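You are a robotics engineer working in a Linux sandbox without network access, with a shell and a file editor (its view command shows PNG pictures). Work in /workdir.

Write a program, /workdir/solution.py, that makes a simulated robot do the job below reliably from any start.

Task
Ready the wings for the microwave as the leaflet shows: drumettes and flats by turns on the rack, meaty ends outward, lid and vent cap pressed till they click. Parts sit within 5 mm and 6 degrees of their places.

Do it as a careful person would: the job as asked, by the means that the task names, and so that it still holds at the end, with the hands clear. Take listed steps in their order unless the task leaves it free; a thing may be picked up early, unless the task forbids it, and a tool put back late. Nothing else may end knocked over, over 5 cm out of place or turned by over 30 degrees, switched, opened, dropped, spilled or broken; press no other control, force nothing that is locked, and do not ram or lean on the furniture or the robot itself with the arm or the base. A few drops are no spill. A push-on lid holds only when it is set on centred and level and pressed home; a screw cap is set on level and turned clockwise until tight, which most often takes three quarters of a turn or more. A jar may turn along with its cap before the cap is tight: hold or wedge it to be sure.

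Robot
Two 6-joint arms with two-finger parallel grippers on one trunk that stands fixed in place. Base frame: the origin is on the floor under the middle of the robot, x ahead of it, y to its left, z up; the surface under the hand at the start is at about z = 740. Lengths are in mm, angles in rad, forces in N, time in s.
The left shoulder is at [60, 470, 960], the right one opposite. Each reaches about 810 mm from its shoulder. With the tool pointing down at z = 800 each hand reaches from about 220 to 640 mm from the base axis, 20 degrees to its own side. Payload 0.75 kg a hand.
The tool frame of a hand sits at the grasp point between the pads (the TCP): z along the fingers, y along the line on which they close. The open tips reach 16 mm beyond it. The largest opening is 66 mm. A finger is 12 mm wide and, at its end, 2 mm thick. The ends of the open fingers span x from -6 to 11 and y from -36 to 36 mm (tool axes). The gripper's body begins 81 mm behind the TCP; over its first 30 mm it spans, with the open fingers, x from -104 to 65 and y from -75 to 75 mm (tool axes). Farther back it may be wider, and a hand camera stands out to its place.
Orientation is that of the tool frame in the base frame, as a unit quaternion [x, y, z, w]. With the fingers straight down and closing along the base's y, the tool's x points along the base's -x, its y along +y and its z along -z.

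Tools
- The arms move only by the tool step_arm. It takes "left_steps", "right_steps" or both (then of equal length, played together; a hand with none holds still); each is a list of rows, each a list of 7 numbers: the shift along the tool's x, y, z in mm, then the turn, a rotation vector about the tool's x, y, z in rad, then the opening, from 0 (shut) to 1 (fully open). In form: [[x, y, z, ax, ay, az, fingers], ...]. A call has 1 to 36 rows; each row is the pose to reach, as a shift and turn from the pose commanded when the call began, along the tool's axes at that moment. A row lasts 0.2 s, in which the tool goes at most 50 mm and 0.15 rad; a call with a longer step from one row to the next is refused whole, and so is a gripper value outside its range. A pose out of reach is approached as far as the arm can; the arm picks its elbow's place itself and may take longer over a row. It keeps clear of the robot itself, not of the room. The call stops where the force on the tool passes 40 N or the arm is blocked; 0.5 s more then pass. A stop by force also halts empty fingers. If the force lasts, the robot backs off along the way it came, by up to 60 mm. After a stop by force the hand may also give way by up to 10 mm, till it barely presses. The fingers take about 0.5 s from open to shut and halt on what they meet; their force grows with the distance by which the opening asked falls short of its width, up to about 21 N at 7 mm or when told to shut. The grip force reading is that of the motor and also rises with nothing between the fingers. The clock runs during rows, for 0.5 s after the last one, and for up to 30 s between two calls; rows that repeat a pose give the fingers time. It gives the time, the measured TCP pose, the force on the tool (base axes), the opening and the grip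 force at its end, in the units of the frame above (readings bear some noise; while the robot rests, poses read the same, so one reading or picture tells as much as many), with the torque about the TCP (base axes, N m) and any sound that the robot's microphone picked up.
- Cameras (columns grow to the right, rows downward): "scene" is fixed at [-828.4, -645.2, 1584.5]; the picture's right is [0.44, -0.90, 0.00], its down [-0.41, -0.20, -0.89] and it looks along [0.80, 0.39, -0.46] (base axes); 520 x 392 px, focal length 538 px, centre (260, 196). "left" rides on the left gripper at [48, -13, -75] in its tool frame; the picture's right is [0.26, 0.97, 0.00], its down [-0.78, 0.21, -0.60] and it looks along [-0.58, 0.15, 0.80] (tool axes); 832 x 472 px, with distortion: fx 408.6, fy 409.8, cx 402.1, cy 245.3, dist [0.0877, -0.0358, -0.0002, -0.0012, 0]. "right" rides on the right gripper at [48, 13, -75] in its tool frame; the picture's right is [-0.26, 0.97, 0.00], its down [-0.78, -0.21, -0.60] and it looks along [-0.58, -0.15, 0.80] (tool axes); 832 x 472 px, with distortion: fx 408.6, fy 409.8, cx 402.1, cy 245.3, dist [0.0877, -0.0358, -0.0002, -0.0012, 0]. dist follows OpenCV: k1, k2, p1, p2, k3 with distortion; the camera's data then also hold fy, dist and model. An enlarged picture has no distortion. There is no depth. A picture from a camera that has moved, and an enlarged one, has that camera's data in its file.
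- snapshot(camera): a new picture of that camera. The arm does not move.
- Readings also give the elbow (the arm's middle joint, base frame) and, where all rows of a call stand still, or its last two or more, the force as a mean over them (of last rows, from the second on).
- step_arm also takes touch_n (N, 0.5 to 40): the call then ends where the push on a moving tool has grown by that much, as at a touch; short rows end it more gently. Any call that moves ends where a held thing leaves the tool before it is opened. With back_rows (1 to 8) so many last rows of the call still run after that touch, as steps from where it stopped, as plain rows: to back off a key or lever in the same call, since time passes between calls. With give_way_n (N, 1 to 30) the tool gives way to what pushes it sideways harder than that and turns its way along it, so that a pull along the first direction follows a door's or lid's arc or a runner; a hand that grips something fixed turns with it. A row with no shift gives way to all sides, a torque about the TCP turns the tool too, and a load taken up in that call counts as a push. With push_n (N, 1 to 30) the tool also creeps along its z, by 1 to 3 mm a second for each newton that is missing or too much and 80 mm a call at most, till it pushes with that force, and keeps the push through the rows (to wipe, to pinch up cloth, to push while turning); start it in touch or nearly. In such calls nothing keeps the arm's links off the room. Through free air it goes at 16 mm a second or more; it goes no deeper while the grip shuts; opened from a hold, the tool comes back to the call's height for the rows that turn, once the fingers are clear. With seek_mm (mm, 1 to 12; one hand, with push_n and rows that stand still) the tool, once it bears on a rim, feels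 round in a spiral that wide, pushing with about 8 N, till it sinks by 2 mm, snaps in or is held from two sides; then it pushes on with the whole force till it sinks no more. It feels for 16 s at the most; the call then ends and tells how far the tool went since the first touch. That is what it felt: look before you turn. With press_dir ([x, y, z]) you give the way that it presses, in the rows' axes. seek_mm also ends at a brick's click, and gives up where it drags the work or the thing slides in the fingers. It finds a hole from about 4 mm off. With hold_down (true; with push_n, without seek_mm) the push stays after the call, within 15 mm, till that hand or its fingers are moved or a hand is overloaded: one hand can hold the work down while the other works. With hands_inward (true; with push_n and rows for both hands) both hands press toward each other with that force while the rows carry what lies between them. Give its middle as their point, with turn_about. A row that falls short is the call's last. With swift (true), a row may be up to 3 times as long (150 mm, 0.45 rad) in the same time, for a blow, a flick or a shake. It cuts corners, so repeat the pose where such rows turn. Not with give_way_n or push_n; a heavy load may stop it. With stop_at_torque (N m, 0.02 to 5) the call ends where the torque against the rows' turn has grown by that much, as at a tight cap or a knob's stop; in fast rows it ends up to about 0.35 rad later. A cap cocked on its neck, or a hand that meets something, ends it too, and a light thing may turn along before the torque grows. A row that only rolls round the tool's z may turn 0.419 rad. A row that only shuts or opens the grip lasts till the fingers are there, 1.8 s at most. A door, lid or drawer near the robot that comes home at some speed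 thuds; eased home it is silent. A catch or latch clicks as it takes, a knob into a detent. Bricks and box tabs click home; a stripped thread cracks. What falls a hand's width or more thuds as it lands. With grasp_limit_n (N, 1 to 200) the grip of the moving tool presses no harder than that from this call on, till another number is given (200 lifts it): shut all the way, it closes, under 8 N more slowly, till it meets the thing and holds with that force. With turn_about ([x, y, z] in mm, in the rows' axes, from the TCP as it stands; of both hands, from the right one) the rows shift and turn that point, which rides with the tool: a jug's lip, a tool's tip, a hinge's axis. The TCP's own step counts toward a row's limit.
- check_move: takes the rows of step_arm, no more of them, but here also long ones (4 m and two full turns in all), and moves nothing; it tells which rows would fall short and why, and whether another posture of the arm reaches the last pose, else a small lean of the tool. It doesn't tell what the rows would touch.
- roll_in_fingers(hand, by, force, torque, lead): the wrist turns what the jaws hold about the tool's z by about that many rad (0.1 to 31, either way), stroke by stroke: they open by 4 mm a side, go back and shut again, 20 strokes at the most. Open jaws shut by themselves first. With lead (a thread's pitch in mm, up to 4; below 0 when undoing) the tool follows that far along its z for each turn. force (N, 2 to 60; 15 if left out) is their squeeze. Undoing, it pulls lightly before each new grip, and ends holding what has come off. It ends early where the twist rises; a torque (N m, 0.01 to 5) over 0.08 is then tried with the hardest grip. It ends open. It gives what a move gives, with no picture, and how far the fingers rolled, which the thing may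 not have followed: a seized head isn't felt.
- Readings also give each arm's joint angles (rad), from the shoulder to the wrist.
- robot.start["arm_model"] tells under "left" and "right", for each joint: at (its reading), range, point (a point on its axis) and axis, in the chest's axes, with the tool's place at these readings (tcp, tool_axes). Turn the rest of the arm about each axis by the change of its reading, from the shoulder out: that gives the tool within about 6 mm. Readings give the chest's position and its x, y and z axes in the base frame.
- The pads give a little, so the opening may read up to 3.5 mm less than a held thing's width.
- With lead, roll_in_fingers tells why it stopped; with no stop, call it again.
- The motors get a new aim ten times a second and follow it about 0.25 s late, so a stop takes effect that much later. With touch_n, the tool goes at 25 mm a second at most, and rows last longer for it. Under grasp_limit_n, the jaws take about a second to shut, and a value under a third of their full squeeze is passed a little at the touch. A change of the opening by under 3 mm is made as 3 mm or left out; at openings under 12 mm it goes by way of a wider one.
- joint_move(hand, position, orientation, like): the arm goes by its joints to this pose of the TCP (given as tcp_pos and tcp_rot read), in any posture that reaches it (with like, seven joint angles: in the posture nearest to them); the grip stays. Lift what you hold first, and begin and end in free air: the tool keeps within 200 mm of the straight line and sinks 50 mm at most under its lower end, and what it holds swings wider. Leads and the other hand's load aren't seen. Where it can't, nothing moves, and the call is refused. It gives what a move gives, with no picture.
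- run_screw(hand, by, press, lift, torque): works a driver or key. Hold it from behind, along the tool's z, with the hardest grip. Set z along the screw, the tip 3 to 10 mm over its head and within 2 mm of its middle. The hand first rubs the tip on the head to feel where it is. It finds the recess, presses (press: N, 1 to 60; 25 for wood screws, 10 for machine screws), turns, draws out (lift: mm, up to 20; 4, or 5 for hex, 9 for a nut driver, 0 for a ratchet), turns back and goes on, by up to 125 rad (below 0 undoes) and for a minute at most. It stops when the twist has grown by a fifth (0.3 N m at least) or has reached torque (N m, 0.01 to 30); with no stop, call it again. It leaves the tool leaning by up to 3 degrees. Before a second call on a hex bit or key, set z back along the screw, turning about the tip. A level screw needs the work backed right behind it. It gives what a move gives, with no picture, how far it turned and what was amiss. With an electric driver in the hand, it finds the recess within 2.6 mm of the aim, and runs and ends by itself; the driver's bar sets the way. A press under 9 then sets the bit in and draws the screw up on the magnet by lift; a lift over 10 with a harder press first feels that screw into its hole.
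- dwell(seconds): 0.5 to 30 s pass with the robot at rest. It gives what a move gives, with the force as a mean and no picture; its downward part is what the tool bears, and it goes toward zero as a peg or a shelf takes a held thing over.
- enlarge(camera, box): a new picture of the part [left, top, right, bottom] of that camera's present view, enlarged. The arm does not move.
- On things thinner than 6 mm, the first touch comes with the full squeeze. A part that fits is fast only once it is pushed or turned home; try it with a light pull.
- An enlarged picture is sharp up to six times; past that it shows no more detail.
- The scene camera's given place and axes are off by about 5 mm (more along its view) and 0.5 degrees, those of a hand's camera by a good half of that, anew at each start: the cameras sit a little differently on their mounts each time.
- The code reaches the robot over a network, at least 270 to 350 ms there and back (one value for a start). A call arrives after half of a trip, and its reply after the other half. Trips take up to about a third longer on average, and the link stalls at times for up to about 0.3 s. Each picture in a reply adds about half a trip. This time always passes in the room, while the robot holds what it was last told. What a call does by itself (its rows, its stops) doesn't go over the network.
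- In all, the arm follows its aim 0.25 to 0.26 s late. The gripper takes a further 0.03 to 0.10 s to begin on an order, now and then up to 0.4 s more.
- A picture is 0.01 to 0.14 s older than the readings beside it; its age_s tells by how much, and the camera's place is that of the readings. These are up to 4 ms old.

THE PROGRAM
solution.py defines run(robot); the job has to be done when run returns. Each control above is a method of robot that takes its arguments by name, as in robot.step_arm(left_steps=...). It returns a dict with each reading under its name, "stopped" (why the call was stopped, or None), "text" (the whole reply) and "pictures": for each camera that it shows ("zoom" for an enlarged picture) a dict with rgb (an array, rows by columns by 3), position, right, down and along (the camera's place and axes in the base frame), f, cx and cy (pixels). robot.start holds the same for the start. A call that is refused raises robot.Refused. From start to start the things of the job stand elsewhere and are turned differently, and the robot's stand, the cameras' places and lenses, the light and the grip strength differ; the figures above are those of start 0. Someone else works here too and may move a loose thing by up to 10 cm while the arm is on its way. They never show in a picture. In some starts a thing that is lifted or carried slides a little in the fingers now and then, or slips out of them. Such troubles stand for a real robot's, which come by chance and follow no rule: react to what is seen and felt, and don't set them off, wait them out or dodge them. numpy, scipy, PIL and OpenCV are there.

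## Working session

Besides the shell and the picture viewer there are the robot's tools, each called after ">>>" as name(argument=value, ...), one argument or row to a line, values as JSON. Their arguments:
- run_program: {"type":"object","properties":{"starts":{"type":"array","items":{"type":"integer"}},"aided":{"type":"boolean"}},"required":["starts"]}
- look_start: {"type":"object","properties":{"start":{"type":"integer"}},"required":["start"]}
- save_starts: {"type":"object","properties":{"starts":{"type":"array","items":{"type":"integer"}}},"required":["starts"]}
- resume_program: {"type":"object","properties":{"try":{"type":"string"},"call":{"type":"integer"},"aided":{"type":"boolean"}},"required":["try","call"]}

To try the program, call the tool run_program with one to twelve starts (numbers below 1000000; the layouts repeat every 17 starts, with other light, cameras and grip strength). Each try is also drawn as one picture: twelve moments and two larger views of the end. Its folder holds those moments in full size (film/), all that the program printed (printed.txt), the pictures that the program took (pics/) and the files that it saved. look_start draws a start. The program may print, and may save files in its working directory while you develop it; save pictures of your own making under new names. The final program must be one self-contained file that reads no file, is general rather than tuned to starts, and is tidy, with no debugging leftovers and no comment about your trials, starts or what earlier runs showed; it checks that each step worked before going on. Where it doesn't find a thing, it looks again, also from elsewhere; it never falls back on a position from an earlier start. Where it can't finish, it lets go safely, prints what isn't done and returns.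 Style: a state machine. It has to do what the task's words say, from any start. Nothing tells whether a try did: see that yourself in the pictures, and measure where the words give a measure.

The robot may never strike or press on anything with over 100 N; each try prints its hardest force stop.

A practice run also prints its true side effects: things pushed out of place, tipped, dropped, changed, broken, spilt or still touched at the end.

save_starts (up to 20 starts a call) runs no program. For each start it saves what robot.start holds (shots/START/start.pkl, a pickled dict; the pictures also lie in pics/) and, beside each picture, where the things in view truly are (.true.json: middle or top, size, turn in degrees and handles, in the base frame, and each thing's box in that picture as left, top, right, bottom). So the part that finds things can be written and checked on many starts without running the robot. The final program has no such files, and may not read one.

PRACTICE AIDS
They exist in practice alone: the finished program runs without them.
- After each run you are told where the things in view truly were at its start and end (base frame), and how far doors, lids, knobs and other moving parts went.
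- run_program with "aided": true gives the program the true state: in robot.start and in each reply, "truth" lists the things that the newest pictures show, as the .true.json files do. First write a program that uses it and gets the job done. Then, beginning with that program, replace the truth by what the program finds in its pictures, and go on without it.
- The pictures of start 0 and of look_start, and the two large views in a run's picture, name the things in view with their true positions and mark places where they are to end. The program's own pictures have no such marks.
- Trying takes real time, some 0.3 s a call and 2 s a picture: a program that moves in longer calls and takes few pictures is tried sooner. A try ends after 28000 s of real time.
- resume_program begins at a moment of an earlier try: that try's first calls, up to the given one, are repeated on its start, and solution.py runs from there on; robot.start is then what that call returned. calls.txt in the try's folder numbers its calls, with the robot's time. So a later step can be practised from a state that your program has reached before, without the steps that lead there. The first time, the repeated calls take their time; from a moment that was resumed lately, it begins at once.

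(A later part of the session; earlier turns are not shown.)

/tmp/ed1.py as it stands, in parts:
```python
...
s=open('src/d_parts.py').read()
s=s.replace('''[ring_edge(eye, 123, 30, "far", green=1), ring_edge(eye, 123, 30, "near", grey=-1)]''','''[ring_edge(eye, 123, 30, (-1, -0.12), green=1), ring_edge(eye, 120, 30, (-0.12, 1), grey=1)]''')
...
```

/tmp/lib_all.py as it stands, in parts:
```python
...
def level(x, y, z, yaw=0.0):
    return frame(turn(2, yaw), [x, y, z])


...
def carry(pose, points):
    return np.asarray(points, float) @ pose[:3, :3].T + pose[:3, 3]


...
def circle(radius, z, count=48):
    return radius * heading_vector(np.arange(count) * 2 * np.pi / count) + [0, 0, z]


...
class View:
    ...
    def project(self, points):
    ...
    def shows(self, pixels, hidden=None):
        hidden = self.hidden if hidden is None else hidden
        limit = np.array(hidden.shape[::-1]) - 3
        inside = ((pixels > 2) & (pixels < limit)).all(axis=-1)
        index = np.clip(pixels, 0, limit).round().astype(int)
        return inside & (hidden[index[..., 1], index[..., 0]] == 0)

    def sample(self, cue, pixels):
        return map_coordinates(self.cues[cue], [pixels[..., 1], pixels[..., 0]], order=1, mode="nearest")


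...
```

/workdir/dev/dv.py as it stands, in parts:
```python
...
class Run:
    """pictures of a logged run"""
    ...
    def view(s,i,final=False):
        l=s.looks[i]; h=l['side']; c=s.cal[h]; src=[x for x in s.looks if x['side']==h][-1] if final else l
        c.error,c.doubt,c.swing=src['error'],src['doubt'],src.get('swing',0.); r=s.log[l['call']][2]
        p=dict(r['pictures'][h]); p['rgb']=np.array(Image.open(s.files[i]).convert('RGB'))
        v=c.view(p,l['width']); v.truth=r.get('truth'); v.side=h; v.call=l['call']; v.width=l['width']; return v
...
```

```bash
cd /workdir; cat src/h_bench.py src/i_hands.py
```

```text
# ---------------------------------------------------------------- looking for things

class Bench:
    """What is known of the things on the table, and how the arms look at them."""
    SEARCH = ((520, 220), (330, 220), (330, 470), (560, 470), (330, -30), (560, -30))

    def __init__(self, robot):
        self.arms = self.left, self.right = Arm(robot, "left"), Arm(robot, "right")
        self.places = {}  # the last known pose of each part
        self.platter = [DISH]  # the parts that are together
        self.astray = set()  # parts that may lie tilted, or on top of something
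        self.hold = None
        self.stays, self.new_stay = {}, itertools.count()

    def other(self, arm):
        return self.right if arm is self.left else self.left

    def nearest_arm(self, pose):
        return min(self.arms, key=lambda arm: norm(arm.linkage.shoulder - pose[:3, 3]))

    def park(self, arm):
        goal = frame(hand_rotation(0.0), arm.linkage.shoulder + [280, 0, 30])
        if apart(arm.tool, goal) > 40 or arm.tool[2, 3] < CLEAR:
            arm.travel(goal)

    def use(self, arm):
        """The arm, with the other one out of its way unless that holds something."""
        if not self.hold:
            self.park(self.other(arm))
        return arm

    def views(self, arm, target, distance, count=3, tilt=-0.15):
        """Views of a place, the first from as near the wished pose as can be reached, the others from elsewhere."""
        distances, headings, tilts = options(distance * np.array([1, 1.15, 1.3, 1.5, 1.8]),
                                             np.arange(-2.7, 2.71, 0.3), np.arange(-0.5, 0.71, 0.1))
        poses, cost = arm.vantages(np.array(target, float), distances, headings, tilts)
        cost += 3 * (distances / distance - 1) + 0.2 * headings ** 2 + 3 * (tilts - tilt) ** 2
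        if self.hold:
            cost[(apart(poses, self.hold.arm.tool) < 260) | (abs(headings) > 1.3)] = np.inf
        for _ in range(count):
            best = np.argmin(cost)
            if np.isfinite(cost[best]):
                self.use(arm).travel(poses[best])
                yield arm.look()
                cost[abs(headings - headings[best]) < 0.7] = np.inf

    def sweep(self, arm):
        """Views all over an arm's side of the table, each with its middle."""
        for x, y in self.SEARCH:
            middle = np.array([x, y * np.sign(arm.linkage.shoulder[1]), TABLE])
            for view in self.views(arm, middle, 450, 1):
                yield view, middle

    def screen(self, view, part, pose):
        """Mask of what hides a part that stands at this pose."""
        hidden = view.hidden.copy()
        axis = level(*(self.places[RACK] if part in MESHES else pose)[:2, 3], 0)
        if part in (DISH, RACK):
            hidden |= view.patches(GLAZES.values(), 6)
        if part is RACK and part in self.platter:
            hidden |= 1 - view.outline(carry(axis, circle(117, TABLE + DISH.height)))
        for top in self.platter if part in self.platter or part in MESHES else ():
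            if top.seat + top.height > part.seat + part.height + 5:
                hidden |= view.outline(top.hull(raised(axis, top.seat)), 5)
        return hidden

    def sight(self, arm, view, part, near, span):
        """The part's pose, if the view shows it within span of a place."""
        seated, known = part in self.platter, self.places.get(part)
        foot = part.seat if seated else TABLE
        doubt = 8 if len(arm.calibration.sightings) < 4 else 1
        spread = [5 + doubt, 5 + doubt, 1.5 * doubt, 0.008 * doubt, 0.008 * doubt, 0.05]
        if part in self.astray:
            foot, spread = known[2, 3], [8, 8, 12, 0.2, 0.2, 0.05]
        stencil = part.seated_stencil if seated and part.seated_stencil else part.stencil
        for guess in itertools.chain([] if known is None else [known], spot(view, stencil, near, span, foot)):
            fit = fit_part(view, part, guess, spread, self.screen(view, part, guess))
            if fit.share > 0.55 and fit.count > 15 and np.trace(fit.covariance[:2, :2]) < (1.5 * spread[2]) ** 2:
                pose = fit.pose
                if part not in self.astray:
                    if part in (DISH, RACK) or not seated:
                        pose = self.learn(arm, view, part, fit, foot, 4 + 4 * doubt)
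                    pose = set_down(view, part, pose, foot)
                eighths = 0 if known is None else round((yaw_of(known) - yaw_of(pose)) / (np.pi / 4))
                self.places[part] = pose @ level(0, 0, 0, eighths * np.pi / 4)
                return self.places[part]
        return None

    def learn(self, arm, view, part, fit, foot, unmoved):
        """Calibrate on a part that stands level at a known height; gives its corrected pose."""
        stay, before = self.stays.get((arm, part), (None, None))
        if stay is None or apart(fit.pose, before) > unmoved:
            stay = next(self.new_stay)
        self.stays[arm, part] = stay, arm.calibration.learn(view, fit, stay, foot)
        return self.stays[arm, part][1]

    def sight_platter(self, arm, view, span=130, guides=(COVER, RACK, DISH)):
        """Note where the platter stands, by the first of the guides that the view shows."""
        before = dict(self.places)
        for part in guides:
            if part in self.platter and self.sight(arm, view, part, before[part][:3, 3], span) is not None:
                moved = level(*(self.places[part] - before[part])[:2, 3], 0)
                self.places.update({other: moved @ before[other] for other in self.platter if other is not part})
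                if self.hold and apart(self.hold.origin, before[DISH]) < DISH.radius:
                    self.hold = self.hold._replace(origin=moved @ self.hold.origin)
                return True
        return False

    def spy(self, arm, view, part, near, span):
        """Whether the view shows a loose part, or the platter that holds it."""
        if part in self.platter and part in self.places:
            return self.sight_platter(arm, view, span)
        return self.sight(arm, view, part, near, span) is not None

    def leads(self, part, arms):
        """Places worth a close look: where the part was last seen, then where a search shows it."""
        if part in self.places:
            yield self.places[part]
        for arm in arms:
            for view, middle in self.sweep(arm):
                if self.spy(arm, view, part, middle, 330):
                    yield self.places[part]

    def find(self, part, arm=None):
        """Find a part and look at it closely; gives the view that shows it."""
        for place in self.leads(part, (arm, self.other(arm)) if arm else (self.right, self.left)):
            looker = arm or self.nearest_arm(place)
            for view in self.views(looker, place[:3, 3] + [0, 0, part.height / 2], 200 + part.radius, 2):
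                if self.spy(looker, view, part, place[:3, 3], 140):
                    return view
        raise Setback(f"the {part.name} is not to be seen")

    def align(self):
        """Swing the two arms' frames about their waists till they agree where the dish stands."""
        seen = []
        for arm in (self.right, self.left, self.right):
            self.find(DISH, arm)
            seen.append(self.places[DISH][:3, 3])
        if norm(seen[2] - seen[0]) > 6:
            raise Setback("the dish has moved")
        left, right = (np.cross([0, 0, 1], seen[2] - arm.linkage.shoulder) for arm in self.arms)
        swings = np.linalg.solve(np.array([left, -right]).T[:2], (seen[2] - seen[1])[:2])
        seers = {part: self.right if part in self.platter else self.nearest_arm(pose)
                 for part, pose in self.places.items()}
        for arm, swing in zip(self.arms, swings):
            arm.calibration.swing += swing
            change = level(*arm.linkage.shoulder, swing) @ level(*-arm.linkage.shoulder)
            self.places.update({part: change @ self.places[part] for part in seers if seers[part] is arm})
        self.stays.clear()

    def calibrate(self, arm, part, count=8):
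        """Look at a large part from postures that differ as much as they can."""
        self.find(part, arm)
        choices = options((250, 320, 390), np.arange(-1.5, 1.51, 0.25), np.arange(-0.4, 0.51, 0.15), (-0.35, 0, 0.35))
        tried = [arm.joints]
        while len(arm.calibration.sightings) <= count:
            if len(tried) > 2 * count:
                raise Setback(f"the {part.name} is too hard to see")
            near = self.places[part][:3, 3]
            poses, strain = arm.vantages(near, *choices)
            poses = poses[strain < 1.2]
            novelty = norm((arm.calibration.joints(poses)[:, None] - tried) * [2, 1, 1, 1, 1, 0.7], axis=-1)
            arm.travel(poses[np.argmax(novelty.min(axis=1))])
            tried.append(arm.joints)
            self.sight(arm, arm.look(), part, near, 140)

    def wings_in(self, view, centre, span, expected=()):
        """The wings that a view shows within span of a place; expected: poses at which some may lie."""
        likely = [(kind, [pose, pose @ level(0, 0, 0, np.pi)])
                  for pose in expected for kind in MESHES if glaze_at(view, kind, pose) > 0.45]
        others = [(kind, guesses) for kind in MESHES for guesses in wing_guesses(view, kind, centre, span, PAN_FLOOR)]
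        wings = []
        for kind, guesses in likely + others:
            if all(apart(guesses[0], wing.pose) > 22 for wing in wings):
                guesses = [raised(pose, self.floor_under(view, pose) - pose[2, 3]) for pose in guesses]
                wings += filter(None, [fit_wing(view, kind, guesses, self.screen(view, kind, guesses[0]))])
        return wings

    def floor_under(self, view, pose):
        """The height of what a wing lies on: the rack, the table or the pan."""
        if apart(pose, self.places[DISH]) < DISH.radius:
            return WING["seat"]
        around = view.project(carry(level(*pose[:2, 3], TABLE), circle(48, 0)))
        return TABLE if (view.sample("mint", around) > 0).mean() > 0.6 else PAN_FLOOR

    def clearance(self, views, grid):
        """For each point of a plan grid, how far the nearest thing other than the platter or the table's edge is."""
        bare = np.zeros(grid.shape[:2], bool)
        for view in views:
            pixels = view.project(grid + [0, 0, TABLE])
            behind_dish = view.shows(pixels, 1 - view.outline(DISH.hull(self.places[DISH]), 6))
            bare |= behind_dish | (plan_view(view, "mint", grid, TABLE) > -0.5) & view.shows(pixels)
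        bare = cv2.morphologyEx(bare.astype(np.uint8), cv2.MORPH_CLOSE, np.ones((3, 3)))
        for part, pose in self.places.items():
            if part not in self.platter:
                bare[norm(grid[..., :2] - pose[:2, 3], axis=-1) < part.radius + 8] = 0
        return distance_transform_edt(np.pad(bare, 1))[1:-1, 1:-1] * norm(grid[0, 1] - grid[0, 0])


# ---------------------------------------------------------------- handling things

Plan = namedtuple("Plan", "cost arm tool")
# pose: of the part in the tool's frame; origin: where the part was taken; taken_at: the tool's pose in that frame.
Hold = namedtuple("Hold", "arm part pose origin taken_at")


def grips(part):
    """Tool poses, in the part's frame, in which the fingers can take it."""
    tilts = np.linspace(0, part.lean, 10)
    if part in MESHES:
        heading, outward, roll = options((0, np.pi), np.arange(-20, 31, 5) * DEG, np.arange(-8, 9, 4) * DEG)
        tilt = outward * np.cos(heading)
    else:
        heading, tilt, roll = options(np.arange(12) * np.pi / 6 if part is DISH else [0], tilts, [0])
    heights = part.tips + 9 * np.cos(tilt) + 6 * abs(np.sin(tilt)) + 12 * abs(np.sin(roll))
    pads = np.outer(heights, [0, 0, 1]) + [part.handle, 0, 0]
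    return frame(hand_rotation(heading, tilt, roll), pads) @ level(*-PAD)


class Hands(Bench):
    """Picks parts up and sets them down."""
    LIFT = 25  # how far a part is moved straight up or down beyond its entry

    def crowding(self, tools, part, place):
        """How deep the open hand would reach into the things around a part's place."""
        hand = np.vstack([*finger_bodies(part.width + 20), PALM])
        points = np.swapaxes(tools[..., :3, :3] @ hand.T, -1, -2) + tools[..., None, :3, 3]
        spared = [part] + (self.platter if apart(place, self.places[DISH]) < DISH.radius or part is DISH else [])
        depth = np.zeros(tools.shape[:-2])
        for other, pose in self.places.items():
            if other not in spared:
                inside = np.minimum(other.radius + 10 - norm(points[..., :2] - pose[:2, 3], axis=-1),
                                    pose[2, 3] + other.height + 6 - points[..., 2])
                depth = np.maximum(depth, inside.max(axis=-1))
        return depth

    def stances(self, arm, part, place, tools):
        """For tool poses in the frame of a part at a place: how each is best turned about it, and the cost."""
        spins = np.zeros((1, len(tools)))
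        if part not in (DISH, *MESHES):
            spins = np.arange(-16, 16)[:, None] * np.pi / 16 + heading_of(arm.tool) - heading_of(place @ tools)
        poses = place @ frame(turn(2, spins), np.zeros(3)) @ tools
        change = np.minimum(0.3, norm(poses[..., :3, :3] - arm.tool[:3, :3], axis=(-1, -2)))
        cost = np.maximum(arm.strain(poses), arm.strain(raised(poses, part.entry + self.LIFT)))
        cost += 0.3 * self.crowding(poses, part, place) + 0.4 * change
        return poses[cost.argmin(axis=0), np.arange(len(tools))], cost.min(axis=0)

    def plan(self, part, source, target, arms=None):
        """The easiest way to take a part from one place to another, with the tool's pose at the first."""
        tools, plans = grips(part), []
        for arm in arms or self.arms:
            (poses, here), (_, there) = (self.stances(arm, part, place, tools) for place in (source, target))
            cost = here + there + 1.5 * np.arccos(-tools[:, 2, 2].clip(-1, 1)) ** 2 + 3 * abs(tools[:, 2, 1])
            plans.append(Plan(cost.min(), arm, poses[cost.argmin()]))
        return min(plans, key=lambda plan: plan.cost)

    def approach(self, arm, part, source, target, locate):
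        """Hover over a part till locate, given a view, finds it where the hand aims; gives it and the tool's pose."""
        aimed = None
        for _ in range(5):
            cost, _, tool = self.plan(part, source, target, [arm])
            if not np.isfinite(cost):
                raise Setback(f"the {part.name} or its place is out of reach")
            if aimed is not None and alike(aimed, tool, 12, 0.2):
                return source, tool
            self.use(arm).travel(arm.aloft(raised(tool, 55) @ level(15, 0, 0), 0))
            aimed, source = tool, locate(arm.look())
            if source is None:
                break
        raise Setback(f"the {part.name} is no longer where it was")

    def reach(self, arm, tool, opening):
        arm.grip(opening)
        arm.move(raised(tool, self.LIFT), 15)
        arm.shift(tool[:3, 3])
        arm.settle(tool[:3, 3])

    def withdraw(self, arm, opening):
        arm.grip(min(FULL_OPENING, opening))
        arm.shift(arm.tool[:3, 3] + [0, 0, 35], stride=6)
        arm.grip(FULL_OPENING)
        self.stays.clear()

    def pick(self, arm, part, source, target, locate):
        source, tool = self.approach(arm, part, source, target, locate)
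        self.reach(arm, tool, min(FULL_OPENING, part.width + 20))
        arm.grip(0, part.squeeze)
        if abs(arm.width + 1.5 - part.width) > 6:
            self.withdraw(arm, part.width + 20)
            raise Setback(f"the fingers missed the {part.name}")
        pose = inv(arm.tool) @ source
        pose[1, 3] -= carry(pose, [part.handle, 0, part.tips + 9])[1]
        self.hold = Hold(arm, part, pose, source, inv(pose))
        self.look_in_hand(standing=True)
        arm.shift(arm.tool[:3, 3] + [0, 0, self.LIFT])
        self.places.pop(part, None)
        self.astray.discard(part)

    def look_in_hand(self, standing=False):
        """Check how the held part sits in the fingers; gives the view, with the part masked."""
        arm, part, pose, _, taken_at = self.hold
        if arm.width < part.width / 2:
            raise Setback(f"the {part.name} has slipped out")
        view = arm.look()
        firm = [3, 3, 0.2, 0.004, 0.004, 0.1] if standing else [0.3, 0.3, 0.3, 0.005, 0.005, 0.01]
        fast, slid = (fit_part(view, part, view.tool @ pose, spread, view.hidden)
                      for spread in (firm, [6, 6, 6, 0.15, 0.15, 0.15]))
        fit = slid if slid.share > fast.share + (0.22 if part in MESHES else 0.15) else fast
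        if fit.share > 0.4 and (standing or fit is slid):
            self.hold = self.hold._replace(pose=inv(view.tool) @ fit.pose)
        slip = taken_at @ self.hold.pose
        if norm(slip[:3, 3]) > 12 or tilt_of(slip) > 20 * DEG:
            raise Setback(f"the {part.name} has slid too far in the fingers")
        if part in MESHES:
            view.hide(carry(view.tool @ self.hold.pose, MESHES[part].reshape(-1, 3)), 8)
        elif part is not RACK:
            view.hide(part.hull(view.tool @ self.hold.pose), 6)
        return view

    def stance(self, target):
        """The tool's pose that has the held part at a place."""
        arm, part, pose = self.hold[:3]
        (tool,), (cost,) = self.stances(arm, part, target, inv(pose)[None])
        if not np.isfinite(cost):
            raise Setback(f"the place for the {part.name} is out of reach")
        return tool

    def bring(self, goal):
        """Take the held part to a tool pose, no higher than it takes to clear what stands near the way."""
        arm, part, pose = self.hold[:3]
        if alike(arm.tool, goal, 35, 0.3) and apart(arm.tool, goal) < 15:
            return arm.move(goal, 10)
        way = arm.linkage.forward(arm.linkage.way(arm.joints, arm.calibration.joints(goal), np.linspace(0, 1, 20)))
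        tops = [place[2, 3] + other.height for other, place in self.places.items()
                if apart(way, place).min() < other.radius + part.radius + 45]
        foot = max(tops + [WING["seat"] + DRUMETTE.height]) + 16
        arm.travel(goal, foot + goal[2, 3] - (goal @ pose)[2, 3], 30)

    def put(self, target, locate):
        """Set the held part down on its place, which locate finds anew in each view. The fingers keep their hold."""
        arm, part = self.hold.arm, self.hold.part
        height, low = part.entry + self.LIFT, part.entry + 4
        for _ in range(12):
            aimed = self.stance(target)
            self.bring(arm.aloft(raised(aimed, height), 0))
            seen = locate(self.look_in_hand())
            if seen is not None:
                target = seen
            elif height > low:
                height = min(height + 45, 130)
                continue
            goal = self.stance(target)
            if height > low or not alike(arm.tool, raised(goal, low), 7, 2 * DEG):
                height = low if alike(aimed, goal, 12, 0.2) else part.entry + self.LIFT
            elif self.lower(target, low):
                return
        raise Setback(f"the {part.name} does not find its place")

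    def lower(self, target, height):
        """Let the held part down from straight above; if it lands on something higher, lift it again."""
        arm, foot = self.hold.arm, self.hold.pose[:3, 3]
        arm.settle(target[:3, 3] + [0, 0, height], foot)
        arm.shift(target[:3, 3] + [0, 0, 0.7], foot, 2)
        if self.hold.part in MESHES:
            arm.settle(target[:3, 3] + [0, 0, 0.7], foot)
        self.look_in_hand()
        pose = arm.tool @ self.hold.pose
        if pose[2, 3] < target[2, 3] + 4 and tilt_of(pose) < 6 * DEG:
            return True
        arm.shift(target[:3, 3] + [0, 0, height], foot)
        return False

    def release(self):
        (arm, part, pose), self.hold = self.hold[:3], None
        if part not in MESHES:
            self.places[part] = arm.tool @ pose
        self.withdraw(arm, part.width + 13)

    def put_back(self):
        """Carry the held part, if it is still in the fingers, back to where it was taken."""
        arm, part, pose, origin, taken_at = self.hold
        self.park(self.other(arm))
        arm.grip(0, part.squeeze)
        if arm.width > part.width / 2:
            goal = origin @ taken_at
            foot = goal @ pose
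            goal = raised(goal, max(-3, origin[2, 3] - foot[2, 3] + 0.6 * part.radius * np.sin(tilt_of(foot))))
            self.bring(arm.aloft(raised(goal, self.LIFT), 0))
            arm.shift(goal[:3, 3])

    def let_go(self):
        """Put back what is held, or note where it fell, and open the hands."""
        if self.hold:
            part = self.hold.part
            for _ in range(3):
                with suppress(Setback):
                    self.put_back()
                    break
            self.release()
            if part not in MESHES:
                self.astray.add(part)
                self.places[part] = level(*self.places[part][:2, 3], TABLE)
        for arm in self.arms:
            if arm.opening < FULL_OPENING:
                self.withdraw(arm, arm.width + 13)

    def push_down(self, arm, part, forces):
        """Press on the middle of a part with the shut fingertips."""
        top = raised(self.places[part], part.height)
        tips = frame(hand_rotation(0.0, np.linspace(0, 15 * DEG, 4)), np.zeros(3)) @ level(*-TIPS)
        tools, cost = self.stances(arm, part, top, tips)
        if not np.isfinite(cost.min()):
            raise Setback(f"the {part.name} is out of reach")
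        tool = tools[np.argmin(cost + np.arange(4) / 4)]
        self.use(arm).travel(raised(tool, 60))
        if not self.sight_platter(arm, arm.look()) or apart(self.places[part], top) > 10:
            raise Setback(f"the {part.name} is no longer where it was")
        self.reach(arm, level(*(self.places[part] - top)[:2, 3], 5) @ tool, 0)
        arm.shift(arm.tool[:3, 3] - [0, 0, 5])
        arm.press(forces)
        self.withdraw(arm, 0)

    def witness(self):
        """Let the idle arm see where the dish stands, as the held rack hides it from the other."""
        watcher = self.other(self.hold.arm)
        for view in self.views(watcher, self.places[DISH][:3, 3], 400, tilt=0.2):
            view.hidden |= view.patches(["black"], 1)
            if self.sight_platter(watcher, view):
                return True
        return False

    def drag_ends(self, step):
        """The dish's poses, with x along the way, before and after it is drawn by a level step."""
        source = level(*self.places[DISH][:3, 3], np.arctan2(step[1], step[0]))
        return source, source @ level(norm(step) + 14, 0, 0)

    def drag(self, arm, step):
        """Draw the dish along the table with the shut fingers inside its wall."""
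        source, target = self.drag_ends(step)

        def locate(view):
            if self.sight_platter(arm, view, 30, (DISH, RACK)) and apart(self.places[DISH], source) < 30:
                return self.drag_ends(step)[0]
            return None

        source, tool = self.approach(arm, DISH, source, target, locate)
        self.reach(arm, tool, 0)
        arm.shift(tool[:3, 3] + (norm(step) + 14) * source[:3, 0], stride=8)
        self.places.update({part: level(*step, 0) @ self.places[part] for part in self.platter})
        arm.shift(arm.tool[:3, 3] - 10 * source[:3, 0])
        self.withdraw(arm, 0)
```

```bash
cd /workdir; cat src/j_job.py; cat dev/z1.py; cat dev/wrap.py; cat dev/mk.sh; cat dev/chk.py; cat dev/dv.py
```

```text
# ---------------------------------------------------------------- the job

class Job:
    """The state machine. Each state looks before it acts, so it can be run again after a setback."""
    SETBACKS = 7  # a state is given up after so many in a row
    BASES = {RACK: DISH, POT: RACK, LID: POT, COVER: DISH, CAP: COVER}
    # What shows the platter's place past a part.
    GUIDES = {RACK: [DISH], POT: [RACK, DISH], LID: [RACK, DISH], COVER: [LID], CAP: [COVER, LID]}
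    FORCES = {LID: (10, 15, 20, 26), CAP: (13, 17, 21, 26)}

    def __init__(self, robot):
        self.hands = Hands(robot)
        self.states = [
            ("looking round", self.survey),
            ("dish in reach", self.place_dish),
            ("rack in the dish", lambda: self.seat(RACK)),
            ("sauce pot in the hub", lambda: self.seat(POT)),
            ("lid clicked on", lambda: self.seat(LID)),
            ("dish in reach", self.place_dish),
            ("drumettes on the rack", lambda: self.lay(DRUMETTE)),
            ("flats on the rack", lambda: self.lay(FLAT)),
            ("cover on the dish", lambda: self.seat(COVER)),
            ("vent cap clicked on", lambda: self.seat(CAP))]
        self.latched = set()
        self.pan = None
        self.parity = self.corrections = 0

    def run(self):
        state = setbacks = 0
        while state < len(self.states) and setbacks < self.SETBACKS:
            name, step = self.states[state]
            try:
                self.hands.let_go()
                state, setbacks = state + step(), 0
            except Setback as setback:
                print(f"{name}: {setback}")
                setbacks += 1
        self.stand_clear()
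        left_over = dict.fromkeys(name for name, _ in self.states[state:])
        print("Not done: " + ", ".join(left_over) if left_over else "The wings are ready for the microwave.")

    def stand_clear(self):
        for _ in range(3):
            try:
                self.hands.let_go()
                for arm in self.hands.arms:
                    self.hands.park(arm)
                return
            except Setback as setback:
                print(f"standing clear: {setback}")

    # Each state gives True when it is done, and False when it has made headway and is to run again.

    def survey(self):
        hands = self.hands
        hands.calibrate(hands.left, RACK)
        hands.calibrate(hands.right, DISH)
        hands.align()
        for arm in (hands.right, hands.left):
            for view, middle in hands.sweep(arm):
                for part in self.BASES.keys() - hands.places.keys():
                    hands.sight(arm, view, part, middle, 330)
                if hands.places.keys() >= self.BASES.keys():
                    return True
        return True

    def place_dish(self):
        """Draw the dish to where both arms reach it."""
        hands = self.hands
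        for _ in range(3):
            arm = hands.nearest_arm(hands.places[DISH])
            hands.find(DISH, arm)
            way = self.way_for_dish(arm)
            if not way:
                break
            hands.drag(*way)
        hands.align()
        return True

    def awkwardness(self, points):
        """How far the arms would have to stretch to fill a dish that stands at each of these points."""
        wrists = np.array([circle(radius, 0, 16)[:, :2] for radius in (0, 75, 150)])  # as a hand leans over a bay
        ways = [points - arm.linkage.shoulder[:2] for arm in self.hands.arms]
        left, right = norm(ways, axis=-1)
        bays = norm(np.array(ways)[..., None, None, :] + wrists, axis=-1).min(axis=-2)
        farthest, shared = bays.min(axis=0).max(axis=-1), np.sort(bays.max(axis=0))[..., 4]
        beyond = np.maximum(0, [left - 560, right - 575, left - 680, right - 625, farthest - 560, shared - 600])
        return np.tensordot([0.5, 1, 2, 4, 5, 5], beyond, 1) / 20

    def way_for_dish(self, arm):
        """An arm and a step over free table that bring the dish to a clearly better place, if there are such."""
        hands = self.hands
        start = hands.places[DISH][:2, 3]
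        if self.awkwardness(start) < 0.8:
            return None
        grid = plan_grid(start, 450, 5.0)
        room = hands.clearance(list(hands.views(arm, [330, start[1] / 2, TABLE], 450)), grid)
        steps = grid[room > 140][:, :2] - start
        cells = ((np.linspace(0, 1, 30)[:, None, None] * steps + 450) / 5).round().astype(int)
        steps = steps[room[cells[..., 0], cells[..., 1]].min(axis=0) > min(132, room[90, 90] - 3)]
        gains = self.awkwardness(start) - self.awkwardness(start + steps) - norm(steps, axis=1) / 400
        for best in np.argsort(-gains)[:(gains > 0.9).sum():5]:
            plan = hands.plan(DISH, *hands.drag_ends(steps[best]))
            if plan.cost < 4:
                return plan.arm, steps[best]
        return None

    def seat_of(self, part):
        return level(*self.hands.places[self.BASES[part]][:2, 3], part.seat)

    def seat(self, part):
        """Put a round part on the platter, press it home if it latches, and check it."""
        hands = self.hands
        if part not in hands.platter:
            self.fetch(part)
        sits = self.sits(part)
        if sits and part in self.FORCES and part not in self.latched:
            arm, clicks = hands.right, hands.right.clicks
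            hands.push_down(arm, part, self.FORCES[part])
            if arm.clicks > clicks:
                self.latched.add(part)
                return False
        elif sits:
            return True
        hands.platter.remove(part)
        hands.astray.add(part)
        self.latched.discard(part)
        raise Setback(f"the {part.name} does not sit right")

    def sits(self, part):
        """Whether a part is seen level and centred on the platter."""
        hands, arm = self.hands, self.hands.right
        for view in hands.views(arm, self.seat_of(part)[:3, 3] + [0, 0, part.height / 2], 300, 4):
            if hands.sight_platter(arm, view, guides=self.GUIDES[part]):
                pose = hands.sight(arm, view, part, self.seat_of(part)[:3, 3], 15)
                if pose is not None and apart(pose, self.seat_of(part)) < 4.5:
                    return True
        return False

    def fetch(self, part):
        hands = self.hands
        hands.find(part)
        cost, arm, _ = hands.plan(part, hands.places[part], self.seat_of(part))
        if cost > 4 and LID not in hands.platter:
            self.place_dish()
            arm = hands.plan(part, hands.places[part], self.seat_of(part)).arm

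        def locate_seat(view):
            seen = hands.witness() if part is RACK else hands.sight_platter(arm, view, guides=self.GUIDES[part])
            return self.seat_of(part) if seen else None

        hands.pick(arm, part, hands.places[part], self.seat_of(part),
                   lambda view: hands.sight(arm, view, part, hands.places[part][:3, 3], 110))
        clicks = arm.clicks
        hands.put(self.seat_of(part), locate_seat)
        if part in self.FORCES and arm.clicks == clicks:
            arm.press(self.FORCES[part][:3])
        if arm.clicks > clicks:
            self.latched.add(part)
        hands.release()
        hands.places[part] = level(*hands.places[part][:2, 3], part.seat, yaw_of(hands.places[part]))
        hands.platter.append(part)

    def inspect(self, kind):
        """The rack's bays and the wings on the platter. Every bay must be seen, and what seems amiss from three sides."""
        hands = self.hands
        near = norm(hands.places[DISH][:2, 3] - hands.left.linkage.shoulder[:2]) < 620
        arm, sightings, result = hands.left if near else hands.right, [], None
        empty = np.zeros(len(BAYS), bool)
        for count, view in enumerate(hands.views(arm, hands.places[DISH][:3, 3] + [0, 0, 20], 320, 6, -0.35), 1):
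            if not hands.sight_platter(arm, view, guides=[RACK]):
                continue
            rack = hands.places[RACK]
            for part in (DISH, LID):
                hands.sight(arm, view, part, rack[:3, 3], 15)
            bays = [rack @ bay for bay in BAYS]
            sightings += [wing._replace(pose=inv(rack) @ wing.pose)
                          for wing in hands.wings_in(view, rack[:3, 3], 110, bays)]
            wings = [wing._replace(pose=rack @ wing.pose) for wing in consensus(sightings)]
            empty |= [seen_empty(view, bay) for bay in bays]
            if all(empty | [any(apart(bay, wing.pose) < 40 for wing in wings) for bay in bays]):
                result = bays, wings
                if count >= 3 or all(any(self.lies_in(wing, bay, kind) for bay in bays) for wing in wings):
                    break
        if result is None:
            hands.find(DISH)
            raise Setback("the wings on the rack are not clearly seen")
        return result

    def lies_in(self, wing, bay, kind):
        """Whether a wing may stay as it lies. The limits are tightest for the kind that is being laid."""
        slack = 1.0 if wing.kind is kind and self.corrections < 4 else 1.3
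        return apart(wing.pose, bay) < 3.3 * slack and abs(wrap(yaw_of(wing.pose) - yaw_of(bay))) < 4 * DEG * slack

    def lay(self, kind):
        """Lay one wing, or put one right. A wing for a bay that only the other arm reaches goes by way of a near one."""
        hands = self.hands
        bays, wings = self.inspect(kind)
        votes = Counter((int(np.argmin(apart(np.array(bays), wing.pose))) + (wing.kind is FLAT)) % 2 for wing in wings)
        if votes[1 - self.parity] > votes[self.parity] + 1:
            self.parity = 1 - self.parity
        own = {each: bays[(self.parity + (each is FLAT)) % 2::2] for each in MESHES}

        def remoteness(pose):
            return norm(pose[:3, 3] - hands.left.linkage.shoulder)

        def free(some, mover=None):
            return sorted((bay for bay in some if all(apart(bay, w.pose) > 36 for w in wings if w is not mover)),
                          key=remoteness, reverse=True)

        for wing in wings:
            goals = free(own[wing.kind], wing)
            if goals and not any(self.lies_in(wing, bay, kind) for bay in own[wing.kind]):
                self.corrections += not any(self.lies_in(wing, bay, kind) for bay in bays)
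                if self.corrections > 16:
                    raise Setback("the wings do not stay in their places")
                goals.sort(key=lambda bay: (apart(bay, wing.pose) > 25, hands.plan(wing.kind, wing.pose, bay).cost > 4))
                return self.move_wing(wing, goals[0])
        if not free(own[kind]):
            return True
        goal = free(own[kind])[0]
        nearer = [wing for wing in wings if wing.kind is kind and remoteness(wing.pose) < remoteness(goal) - 10]
        moves = [(hands.plan(kind, wing.pose, goal).cost + 1.5, wing, goal) for wing in nearer]
        for wing in self.loose_wings(kind):
            for bay in free(bays):
                onward = 0 if bay is goal else hands.plan(kind, bay, goal).cost + 2.5
                if bay is goal or remoteness(bay) < remoteness(goal) - 20:
                    moves.append((hands.plan(kind, wing.pose, bay).cost + onward, wing, bay))
        cost, wing, bay = min(moves, key=lambda move: move[0])
        if not np.isfinite(cost):
            raise Setback(f"no {kind.name} can be brought to the rack")
        return self.move_wing(wing, bay)

    def loose_wings(self, kind):
        """Wings of a kind that lie in the pan, or else anywhere on the table."""
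        hands = self.hands
        at_pan = [] if self.pan is None else ((view, self.pan) for view in hands.views(hands.left, self.pan, 330, 2))
        for view, middle in itertools.chain(at_pan, hands.sweep(hands.left), hands.sweep(hands.right)):
            wings = [wing for wing in hands.wings_in(view, middle, 260)
                     if apart(wing.pose, hands.places[DISH]) > DISH.radius]
            if any(wing.kind is kind for wing in wings):
                self.pan = np.mean([wing.pose[:3, 3] for wing in wings], axis=0)
                return [wing for wing in wings if wing.kind is kind]
        raise Setback(f"no {kind.name} is to be seen")

    def move_wing(self, wing, goal):
        hands = self.hands
        arm, bay = hands.plan(wing.kind, wing.pose, goal).arm, inv(hands.places[RACK]) @ goal

        def locate_wing(view):
            seen = [w for w in hands.wings_in(view, wing.pose[:3, 3], 30, [wing.pose]) if w.kind is wing.kind]
            return min(seen, key=lambda w: apart(w.pose, wing.pose)).pose if seen else None

        def locate_bay(view):
            before = hands.places[DISH]
            seen = hands.sight_platter(arm, view, guides=(DISH, RACK, LID))
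            if seen and apart(hands.places[DISH], before) > 8:
                seen = hands.sight(arm, view, RACK, hands.places[DISH][:3, 3], 15) is not None
            return hands.places[RACK] @ bay if seen else None

        hands.pick(arm, wing.kind, wing.pose, goal, locate_wing)
        hands.put(goal, locate_bay)
        hands.release()
        return False


def run(robot):
    Job(robot).run()
def tline(r,part,pose):
    t=tru(r,part,pose[:3,3]) if part in MESHES else tru(r,part)
    if t is None: return 'no truth'
    return 'err %s yaw %.1f tilt %.1f/%.0f'%((pose[:3,3]-t[:3]).round(1),np.degrees(wrap(yaw_of(pose)-np.radians(t[3]),2*np.pi if part in MESHES else np.pi/4)),np.degrees(tilt_of(pose)),t[4])
_run=run
def run(robot):
    r=Logged(robot); watch(r); J=Job(r); H=J.hands; out=open('trace.txt','w'); last={}
    def P(*a): print(len(r.log)-1,'L%d'%(len(r.looks)-1),*a,file=out); out.flush()
    g=globals(); f0=g['fit_part']
    def fp(view,part,*a,**k):
        f=f0(view,part,*a,**k); last.setdefault('fits',[]).append('%.2f/%d'%(f.share,f.count)); return f
    g['fit_part']=fp
    def fits(): return ' '.join(last.pop('fits',[]))
    spy(Bench,'sight',lambda res,s,arm,view,part,near,span:P('  sight',arm.side,part.name,None if res is None else '%s %s'%(res[:3,3].round(1),tline(r,part,res)),fits()))
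    spy(Bench,'wings_in',lambda res,s,*a:(fits(),[P('  wing',w.kind.name,w.pose[:3,3].round(1),tline(r,w.kind,w.pose),'sure %.2f'%w.sure) for w in res]))
    spy(Hands,'look_in_hand',lambda res,s,**k:P('  held',s.hold.part.name,s.hold.pose[:3,3].round(1),(s.hold.arm.tool@s.hold.pose)[:3,3].round(1),tline(r,s.hold.part,s.hold.arm.tool@s.hold.pose),fits(),'w',s.hold.arm.width))
    spy(Hands,'approach',lambda res,s,arm,part,*a:P('approach',arm.side,part.name,'tool',res[1][:3,3].round(),'lean %.0f'%np.degrees(np.arccos(-res[1][2,2])),'q',arm.calibration.joints(res[1])))
    spy(Hands,'reach',lambda res,s,arm,tool,o:P(' reached',gap(tool,arm.tool)/[1,1,1,DEG,DEG,DEG]))
    spy(Hands,'lower',lambda res,s,t,h:P(' lowered',res,gap(t,s.hold.arm.tool@s.hold.pose)/[1,1,1,DEG,DEG,DEG],'q',s.hold.arm.joints,'F',s.hold.arm.reply[s.hold.arm.side+'_contact_force']))
    spy(Hands,'witness',lambda res,s:P('  witness',res,s.places[DISH][:3,3].round(1),tline(r,DISH,s.places[DISH]),fits()))
    spy(Bench,'align',lambda res,s:P('aligned',[np.degrees(a.calibration.swing).round(2) for a in s.arms]))
    spy(Hands,'drag',lambda res,s,arm,step:P('dragged',arm.side,step))
    spy(Arm,'press',lambda res,a,f:P(' pressed',a.clicks,[(np.round(x[2][a.side+'_contact_force']),np.round(x[2][a.side+'_tcp_pos'],1)) for x in r.log[-5:] if a.side+'_tcp_pos' in x[2]]))
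    spy(Arm,'take_in',lambda res,a,rep:[P('  !!',x) for x in odd(rep) if x and not x.startswith('stops so')])
    spy(Job,'move_wing',lambda res,s,w,goal:P('MOVED',w.kind.name,'corrections',s.corrections))
    def wrapstate(name,f):
        def h():
            P('STATE',name,'cpu %.0f'%_tm.process_time())
            try: return f()
            except Setback as e: P('SETBACK',e); raise
        return h
    J.states=[(n,wrapstate(n,f)) for n,f in J.states]
    try: J.run()
    except Exception: _tb.print_exc()
    finally: r.save(); print('calls',len(r.log),'looks',len(r.looks),'clock',H.left.reply['clock'],H.right.reply['clock'])


# ======== dev only
import pickle as _pk, time as _tm, traceback as _tb
np.set_printoptions(precision=2, suppress=True, linewidth=170)
class Logged:
    def __init__(s, robot):
        s._r=robot; s.start=robot.start; s.Refused=robot.Refused; s.log=[('start',None,s._strip(robot.start))]; s.truth={}; s.looks=[]; s.seen=[]
        s._truth(robot.start)
    def _strip(s,r):
        d={k:v for k,v in r.items() if k!='pictures'}
        d['pictures']={c:{k:v for k,v in p.items() if k!='rgb'} for c,p in r.get('pictures',{}).items()}
        return d
    def _truth(s,r):
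        if r.get('truth') is not None: s.seen=r['truth']; s.truth.update({t['name']:t for t in r['truth']})
    def __getattr__(s,name):
        def call(**k):
            try: r=getattr(s._r,name)(**k)
            except s.Refused as e:
                s.log.append((name,k,{'refused':str(e),'pictures':{}})); raise
            s.log.append((name,k,s._strip(r))); s._truth(r); return r
        return call
    def save(s): _pk.dump((s.log,s.looks),open('log.pkl','wb'))
def odd(reply):
    return [x for x in reply['text'].split('\n') if not x.startswith(('left_','right_','clock','chest','left joints','right joints','head '))]
NAMES={'dish':'round baking dish','rack':'crisping rack','pot':'sauce pot','lid':'sauce pot lid','cap':'vent cap','cover':'splash cover','drumette':'barbecue drumette','flat':'honey wing flat'}
UN=np.repeat([DEG,1,DEG,1,DEG],[6,3,3,1,2])
def spy(cls,name,fn):
    f=getattr(cls,name)
    def g(*a,**k):
        r=f(*a,**k); fn(r,*a,**k); return r
    setattr(cls,name,g)
def tru(r,part,near=None):
    ts=[t for t in r.seen if t['name']==NAMES[part.name]] or ([r.truth[NAMES[part.name]]] if NAMES[part.name] in r.truth and near is None else [])
    if not ts: return None
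    t=ts[0] if near is None else min(ts,key=lambda t:norm(np.array(t['centre'][:2])-near[:2]))
    return np.array([*t['centre'][:2],t['foot_top_z'][0],t['yaw'],t['tilt']])
def watch(r):
    def rec(v,arm): r.looks.append(dict(call=len(r.log)-1,side=arm.side,error=arm.calibration.error.copy(),doubt=arm.calibration.doubt.copy(),swing=arm.calibration.swing,width=arm.width)); v.n=len(r.looks)-1
    spy(Arm,'look',rec)
#!/bin/bash
# mk.sh [devfile]: builds solution.py
cd /workdir; cat src/[a-z]_*.py > solution.py
if [ -n "$1" ]; then cat dev/wrap.py dev/$1 >> solution.py; fi
python3 -m py_compile solution.py && wc -l solution.py
import pickle,glob,sys,numpy as np,re
def judge(T):
    g=lambda n:[t for t in T if t['name']==n]
    one=lambda n:g(n)[0] if g(n) else None
    rack,dish=one('crisping rack'),one('round baking dish'); s=''
    d=lambda a,b:'-' if a is None or b is None else '%.1f/z%d'%(np.hypot(*(np.array(a['centre'][:2])-b['centre'][:2])),a['centre'][2])
    s+='rack %s pot %s lid %s cover %s cap %s'%(d(rack,dish),d(one('sauce pot'),rack),d(one('sauce pot lid'),one('sauce pot')),d(one('splash cover'),dish),d(one('vent cap'),one('splash cover')))
    W=[]
    for n in ('barbecue drumette','honey wing flat'):
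        for t in g(n):
            v=np.array(t['centre'][:2])-rack['centre'][:2]; k=round((np.degrees(np.arctan2(v[1],v[0]))-rack['yaw'])/45); a=np.radians(rack['yaw']+45*k)
            W.append((k%8,n[0],np.hypot(*(v-71*np.array([np.cos(a),np.sin(a)]))),(t['yaw']-np.degrees(a))%360-180,t['centre'][2]))
    W.sort(); 
    return s+' | '+''.join(w[1] for w in W)+' '+''.join(str(w[0]) for w in W)+' off '+' '.join('%.1f'%w[2] for w in W)+' yaw '+' '.join('%d'%round(w[3]) for w in W)+' z '+','.join(sorted({'%d'%w[4] for w in W}))
if __name__=='__main__':
  for d in sorted(glob.glob('/workdir/runs/'+sys.argv[1]+'*')):
    log,looks=pickle.load(open(d+'/log.pkl','rb')); Ts=[r['truth'] for n,k,r in log if r.get('truth')]
    T={}; wings=[]
    for t in Ts:
        w=[x for x in t if 'wing flat' in x['name'] or 'drumette' in x['name']]
        if len(w)==8 and any(x['name']=='crisping rack' for x in t): wings=w; rack=[x for x in t if x['name']=='crisping rack'][0]
        T.update({x['name']:x for x in t if x not in w})
    print(d[-11:],judge(list(T.values())+wings))
import pickle,glob,json,sys,os
src=''.join(open(f).read() for f in sorted(glob.glob('/workdir/src/[a-z]_*.py')))
open('/tmp/lib_all.py','w').write(src)
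exec(compile(src,'/tmp/lib_all.py','exec'))
from PIL import Image
np.set_printoptions(precision=2, suppress=True, linewidth=170)
def tcp(r,h): return frame(Rotation.from_quat(r[h+'_tcp_rot']).as_matrix(),r[h+'_tcp_pos'])
def oldlog(run):
    L=pickle.load(open('/workdir/runs/'+run+'/log.pkl','rb')); out=[]; last=None
    for n,k,r in L:
        if 'left_tcp_pos' in r: last=r
        for c,p in r['pictures'].items():
            out.append(dict(pic=p,kind=c,cam=k['camera'] if c=='zoom' else c,read=last,truth=r.get('truth')))
    return L[0][2],out
def dots(im,uv,col=(255,0,255),s=1,r=1):
    for u in uv:
        if 0<=u[0]<im.shape[1]/s and 0<=u[1]<im.shape[0]/s:
            c=(int(round((u[0]+.5)*s-.5)),int(round((u[1]+.5)*s-.5)))
            if r: cv2.circle(im,c,r,col,-1)
            else: im[min(c[1],im.shape[0]-1),min(c[0],im.shape[1]-1)]=col
def sheet(ims,cols,scale=1.,out='/tmp/a.png'):
    ims=[cv2.resize(np.ascontiguousarray(i),None,fx=scale,fy=scale,interpolation=cv2.INTER_AREA) for i in ims]
    h=max(i.shape[0] for i in ims); w=max(i.shape[1] for i in ims)
    W=np.zeros((h*((len(ims)+cols-1)//cols),w*cols,3),np.uint8)
    for k,i in enumerate(ims): W[k//cols*h:k//cols*h+i.shape[0],k%cols*w:k%cols*w+i.shape[1]]=i
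    Image.fromarray(W).save(out)
class Run:
    """pictures of a logged run"""
    def __init__(s,run):
        s.dir=glob.glob('/workdir/runs/'+run+'*')[0] if not os.path.isdir('/workdir/runs/'+run) else '/workdir/runs/'+run
        s.log,s.looks=pickle.load(open(s.dir+'/log.pkl','rb')); s.start=s.log[0][2]
        s.files=[f for f in sorted(glob.glob(s.dir+'/pics/*.png'),key=lambda f:int(os.path.basename(f).split('_')[0])) if not os.path.basename(f).startswith('000')]
        s.cal={}
        for h in ('left','right'):
            s.cal[h]=Calibration(Linkage(s.start,h),inv(tcp(s.start,h))@camera_pose(s.start['pictures'][h]))
    def __len__(s): return len(s.looks)
    def view(s,i,final=False):
        l=s.looks[i]; h=l['side']; c=s.cal[h]; src=[x for x in s.looks if x['side']==h][-1] if final else l
        c.error,c.doubt,c.swing=src['error'],src['doubt'],src.get('swing',0.); r=s.log[l['call']][2]
        p=dict(r['pictures'][h]); p['rgb']=np.array(Image.open(s.files[i]).convert('RGB'))
        v=c.view(p,l['width']); v.truth=r.get('truth'); v.side=h; v.call=l['call']; v.width=l['width']; return v
def overlay(v,part,pose,hidden,reach=3,gamma=0.6):
    im=(255*(v.rgb/255.)**gamma).astype(np.uint8)
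    im[hidden>0]=im[hidden>0]//2+np.array([0,0,50],np.uint8)
    local,normal,found,good=trace(v,pose,part.edges(carry(inv(pose),v.eye)),reach,hidden)
    px=v.project(carry(pose,local)); miss=((found-px)*normal).sum(1)
    ok=good&(abs(miss)<1.2*max(1,part.roughness*v.focal[0]/norm(pose[:3,3]-v.eye)/1.2))
    dots(im,px[ok],(0,255,0),r=1); dots(im,px[good&~ok],(255,255,0),r=1); dots(im,px[~good],(255,0,0),r=1)
    return im
```

```bash
cd /workdir; cat dev/e16.py; ls runs; du -sh runs; df -h . | tail -1; head -40 runs/024_start22/trace.txt | cut -c1-200
```

```text
exec(open('/workdir/dev/dv.py').read())
R=Run('024_start22'); ims=[]
for i,p in ((9,(615.7,-322.5)),(10,(633,-325)),(11,(667,-277)),(12,(670,-300))):
    v=R.view(i); ims.append(overlay(v,DISH,level(*p,740),v.hidden,gamma=1))
    if i<11: ims.append(np.dstack([(v.cues['mint']*127+128),(v.cues['white']*127+128),v.cues['black']*127+128]).astype(np.uint8))
sheet(ims,2,.8)
002_start0
003_start7
004_start0
005_start16
006_start0
007_start0
007_start17
008_start16
008_start33
008_start50
009_start3
009_start8
010_start16
010_start9
011_start0
012_start1
012_start5
013_start5
014_start2
015_start7
016_start7
016_start9
017_start0
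018_start0
019_start0
020_start0
021_start1
021_start12
021_start14
021_start8
022_start14
022_start19
022_start20
022_start21
022_start22
022_start23
023_start20
023_start23
024_start21
024_start22
024_start24
024_start26
024_start27
024_start28
2.6G	runs
/dev/vda        252G  4.1G   78G   6% /
0 L-1 STATE looking round cpu 1
5 L0   sight left rack [711.5 359.1 740. ] err [ 3.5 19.1  0. ] yaw 3.1 tilt 0.0/0 0.75/178
8 L1   sight left rack [715.7 362.5 740. ] err [ 7.7 22.5  0. ] yaw 1.2 tilt 0.0/0 0.87/489
11 L2   sight left rack [715.2 360.6 740. ] err [ 7.2 20.6  0. ] yaw 2.1 tilt 0.0/0 0.68/423
14 L3   sight left rack [713.9 360.5 740. ] err [ 5.9 20.5  0. ] yaw 1.2 tilt 0.0/0 0.73/448
17 L4   sight left rack [712.7 361.1 740. ] err [ 4.7 21.1  0. ] yaw 1.4 tilt 0.0/0 0.75/469
21 L5   sight left rack [712.5 360.3 740. ] err [ 4.5 20.3  0. ] yaw 1.5 tilt 0.0/0 0.77/484
24 L6   sight left rack [712.3 361.1 740. ] err [ 4.3 21.1  0. ] yaw 1.4 tilt 0.0/0 0.78/480
27 L7   sight left rack [711.4 360.6 740. ] err [ 3.4 20.6  0. ] yaw 1.5 tilt 0.0/0 0.90/571
31 L8   sight left rack [711.6 360.6 740. ] err [ 3.6 20.6  0. ] yaw 1.4 tilt 0.0/0 0.87/542
36 L9   sight right dish [ 615.7 -322.5  740. ] err [  68.7 -352.5    0. ] yaw 15.4 tilt 0.0/0 0.59/41
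39 L10   sight right dish [ 633.6 -325.   740. ] err [  86.6 -355.     0. ] yaw 10.9 tilt 0.0/0 0.58/44
42 L11   sight right dish [ 667.4 -277.7  740. ] err [ 120.4 -307.7    0. ] yaw 15.9 tilt 0.0/0 0.44/40 0.70/67
45 L12   sight right dish [ 670.2 -300.8  740. ] err [ 123.2 -330.8    0. ] yaw 15.4 tilt 0.0/0 0.38/33 0.85/71
48 L13   sight right dish None 0.08/7 0.39/37
52 L14   sight right dish None 0.15/16 0.41/37
55 L15   sight right dish None 0.05/5
58 L16   sight right dish None 0.50/50
63 L17   sight right dish None 0.01/1
66 L18   sight right dish [ 656.9 -307.5  740. ] err [ 109.9 -337.5    0. ] yaw 15.2 tilt 0.0/0 0.79/79
69 L19   sight right dish [ 659.6 -311.7  740. ] err [ 112.6 -341.7    0. ] yaw 15.1 tilt 0.0/0 0.57/49
72 L20   sight right dish None 0.02/2
75 L21   sight right dish None 0.02/2 0.31/30
78 L22   sight right dish None 0.05/5
81 L23   sight right dish [ 661.7 -325.4  740. ] err [ 114.7 -355.4    0. ] yaw 15.7 tilt 0.0/0 0.59/60
84 L24   sight right dish None 0.03/3
87 L25   sight right dish None 0.06/6
90 L26   sight right dish None 0.07/7
90 L26 SETBACK the dish is too hard to see
90 L26 STATE looking round cpu 9
95 L27   sight left rack [711.5 360.6 740. ] err [ 3.5 20.6  0. ] yaw 1.4 tilt 0.0/0 0.83/489
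100 L28   sight right dish None 0.02/2
103 L29   sight right dish None 0.08/7
106 L30   sight right dish [ 617.5 -310.1  740. ] err [  70.5 -340.1    0. ] yaw 15.9 tilt 0.0/0 0.32/19 0.57/40
109 L31   sight right dish None 0.18/16
112 L32   sight right dish None 0.17/16
115 L33   sight right dish None 0.00/0 0.17/13
118 L34   sight right dish None 0.43/20
121 L35   sight right dish [ 607.1 -332.9  740. ] err [  60.1 -362.9    0. ] yaw 16.0 tilt 0.0/0 0.29/20 0.55/41
124 L36   sight right dish None 0.25/22
```

```bash
cd /workdir; cat > dev/e17.py <<'E'
exec(open('/workdir/dev/dv.py').read())
def share(v,pose,col,lo,hi,z):
    pts=np.vstack([circle(r,z,36) for r in np.linspace(lo,hi,6)[1:]]); px=v.project(carry(pose,pts)); s=v.shows(px)
    return ((v.sample(col,px)[s]>0).mean() if s.sum()>5 else np.nan), s.mean()
out={'round baking dish':[], 'splash cover':[]}
for run in sorted(os.listdir('/workdir/runs')):
    if run<'019': continue
    try: R=Run(run)
    except Exception as e: print(run,e); continue
    for i in range(min(len(R),34)):
        v=R.view(i,True)
        for t in v.truth or []:
            if t['name'] in out and abs(t['foot_top_z'][0]-740)<2:
                if t['name'][0]=='r' and any(x['name']=='crisping rack' and np.hypot(*(np.array(x['centre'][:2])-t['centre'][:2]))<50 for x in v.truth): continue
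                P=level(*t['centre'][:2],740)
                a=share(v,P,'mint',30,105,10); b=share(v,P,'white',30,105,10)
                if a[1]>0.25: out[t['name']].append((a[0],b[0],a[1],run,i))
for k,L in out.items():
    A=np.array([x[:3] for x in L]); print(k,len(A)); print(np.percentile(A,[0,1,5,25,50,75,95,99,100],axis=0).T)
    L.sort(key=lambda x:x[0]*(1 if k[0]=='s' else -1)); print([(round(x[0],2),round(x[1],2),round(x[2],2),*x[3:]) for x in L[:8]])
E
time python3 dev/e17.py
```

```text
round baking dish 394
[[0.   0.   0.   0.   0.   0.   0.   0.06 0.09]
 [0.78 0.9  0.96 1.   1.   1.   1.   1.   1.  ]
 [0.26 0.27 0.34 0.75 0.96 1.   1.   1.   1.  ]]
[(np.float64(0.09), np.float64(0.91), np.float64(0.32), '022_start23', 8), (np.float64(0.08), np.float64(0.9), np.float64(0.27), '022_start23', 2), (np.float64(0.08), np.float64(0.91), np.float64(0.42), '022_start23', 0), (np.float64(0.07), np.float64(0.93), np.float64(0.67), '022_start21', 25), (np.float64(0.06), np.float64(0.89), np.float64(0.46), '024_start22', 16), (np.float64(0.06), np.float64(0.93), np.float64(0.67), '022_start21', 30), (np.float64(0.05), np.float64(0.95), np.float64(1.0), '021_start8', 11), (np.float64(0.04), np.float64(0.96), np.float64(1.0), '021_start8', 15)]
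splash cover 156
[[0.51 0.6  0.66 0.79 0.82 0.85 0.91 0.93 0.93]
 [0.06 0.07 0.08 0.12 0.15 0.19 0.28 0.32 0.33]
 [0.27 0.3  0.33 0.55 0.78 0.97 1.   1.   1.  ]]
[(np.float64(0.51), np.float64(0.27), np.float64(0.45), '024_start28', 19), (np.float64(0.58), np.float64(0.25), np.float64(1.0), '022_start19', 30), (np.float64(0.61), np.float64(0.32), np.float64(0.69), '024_start28', 15), (np.float64(0.62), np.float64(0.15), np.float64(0.62), '021_start8', 29), (np.float64(0.64), np.float64(0.27), np.float64(0.68), '021_start8', 2), (np.float64(0.65), np.float64(0.27), np.float64(1.0), '024_start22', 23), (np.float64(0.65), np.float64(0.33), np.float64(0.56), '024_start26', 15), (np.float64(0.65), np.float64(0.3), np.float64(0.47), '021_start1', 2)]
real	0m34.725s
user	0m33.987s
sys	0m0.765s
```

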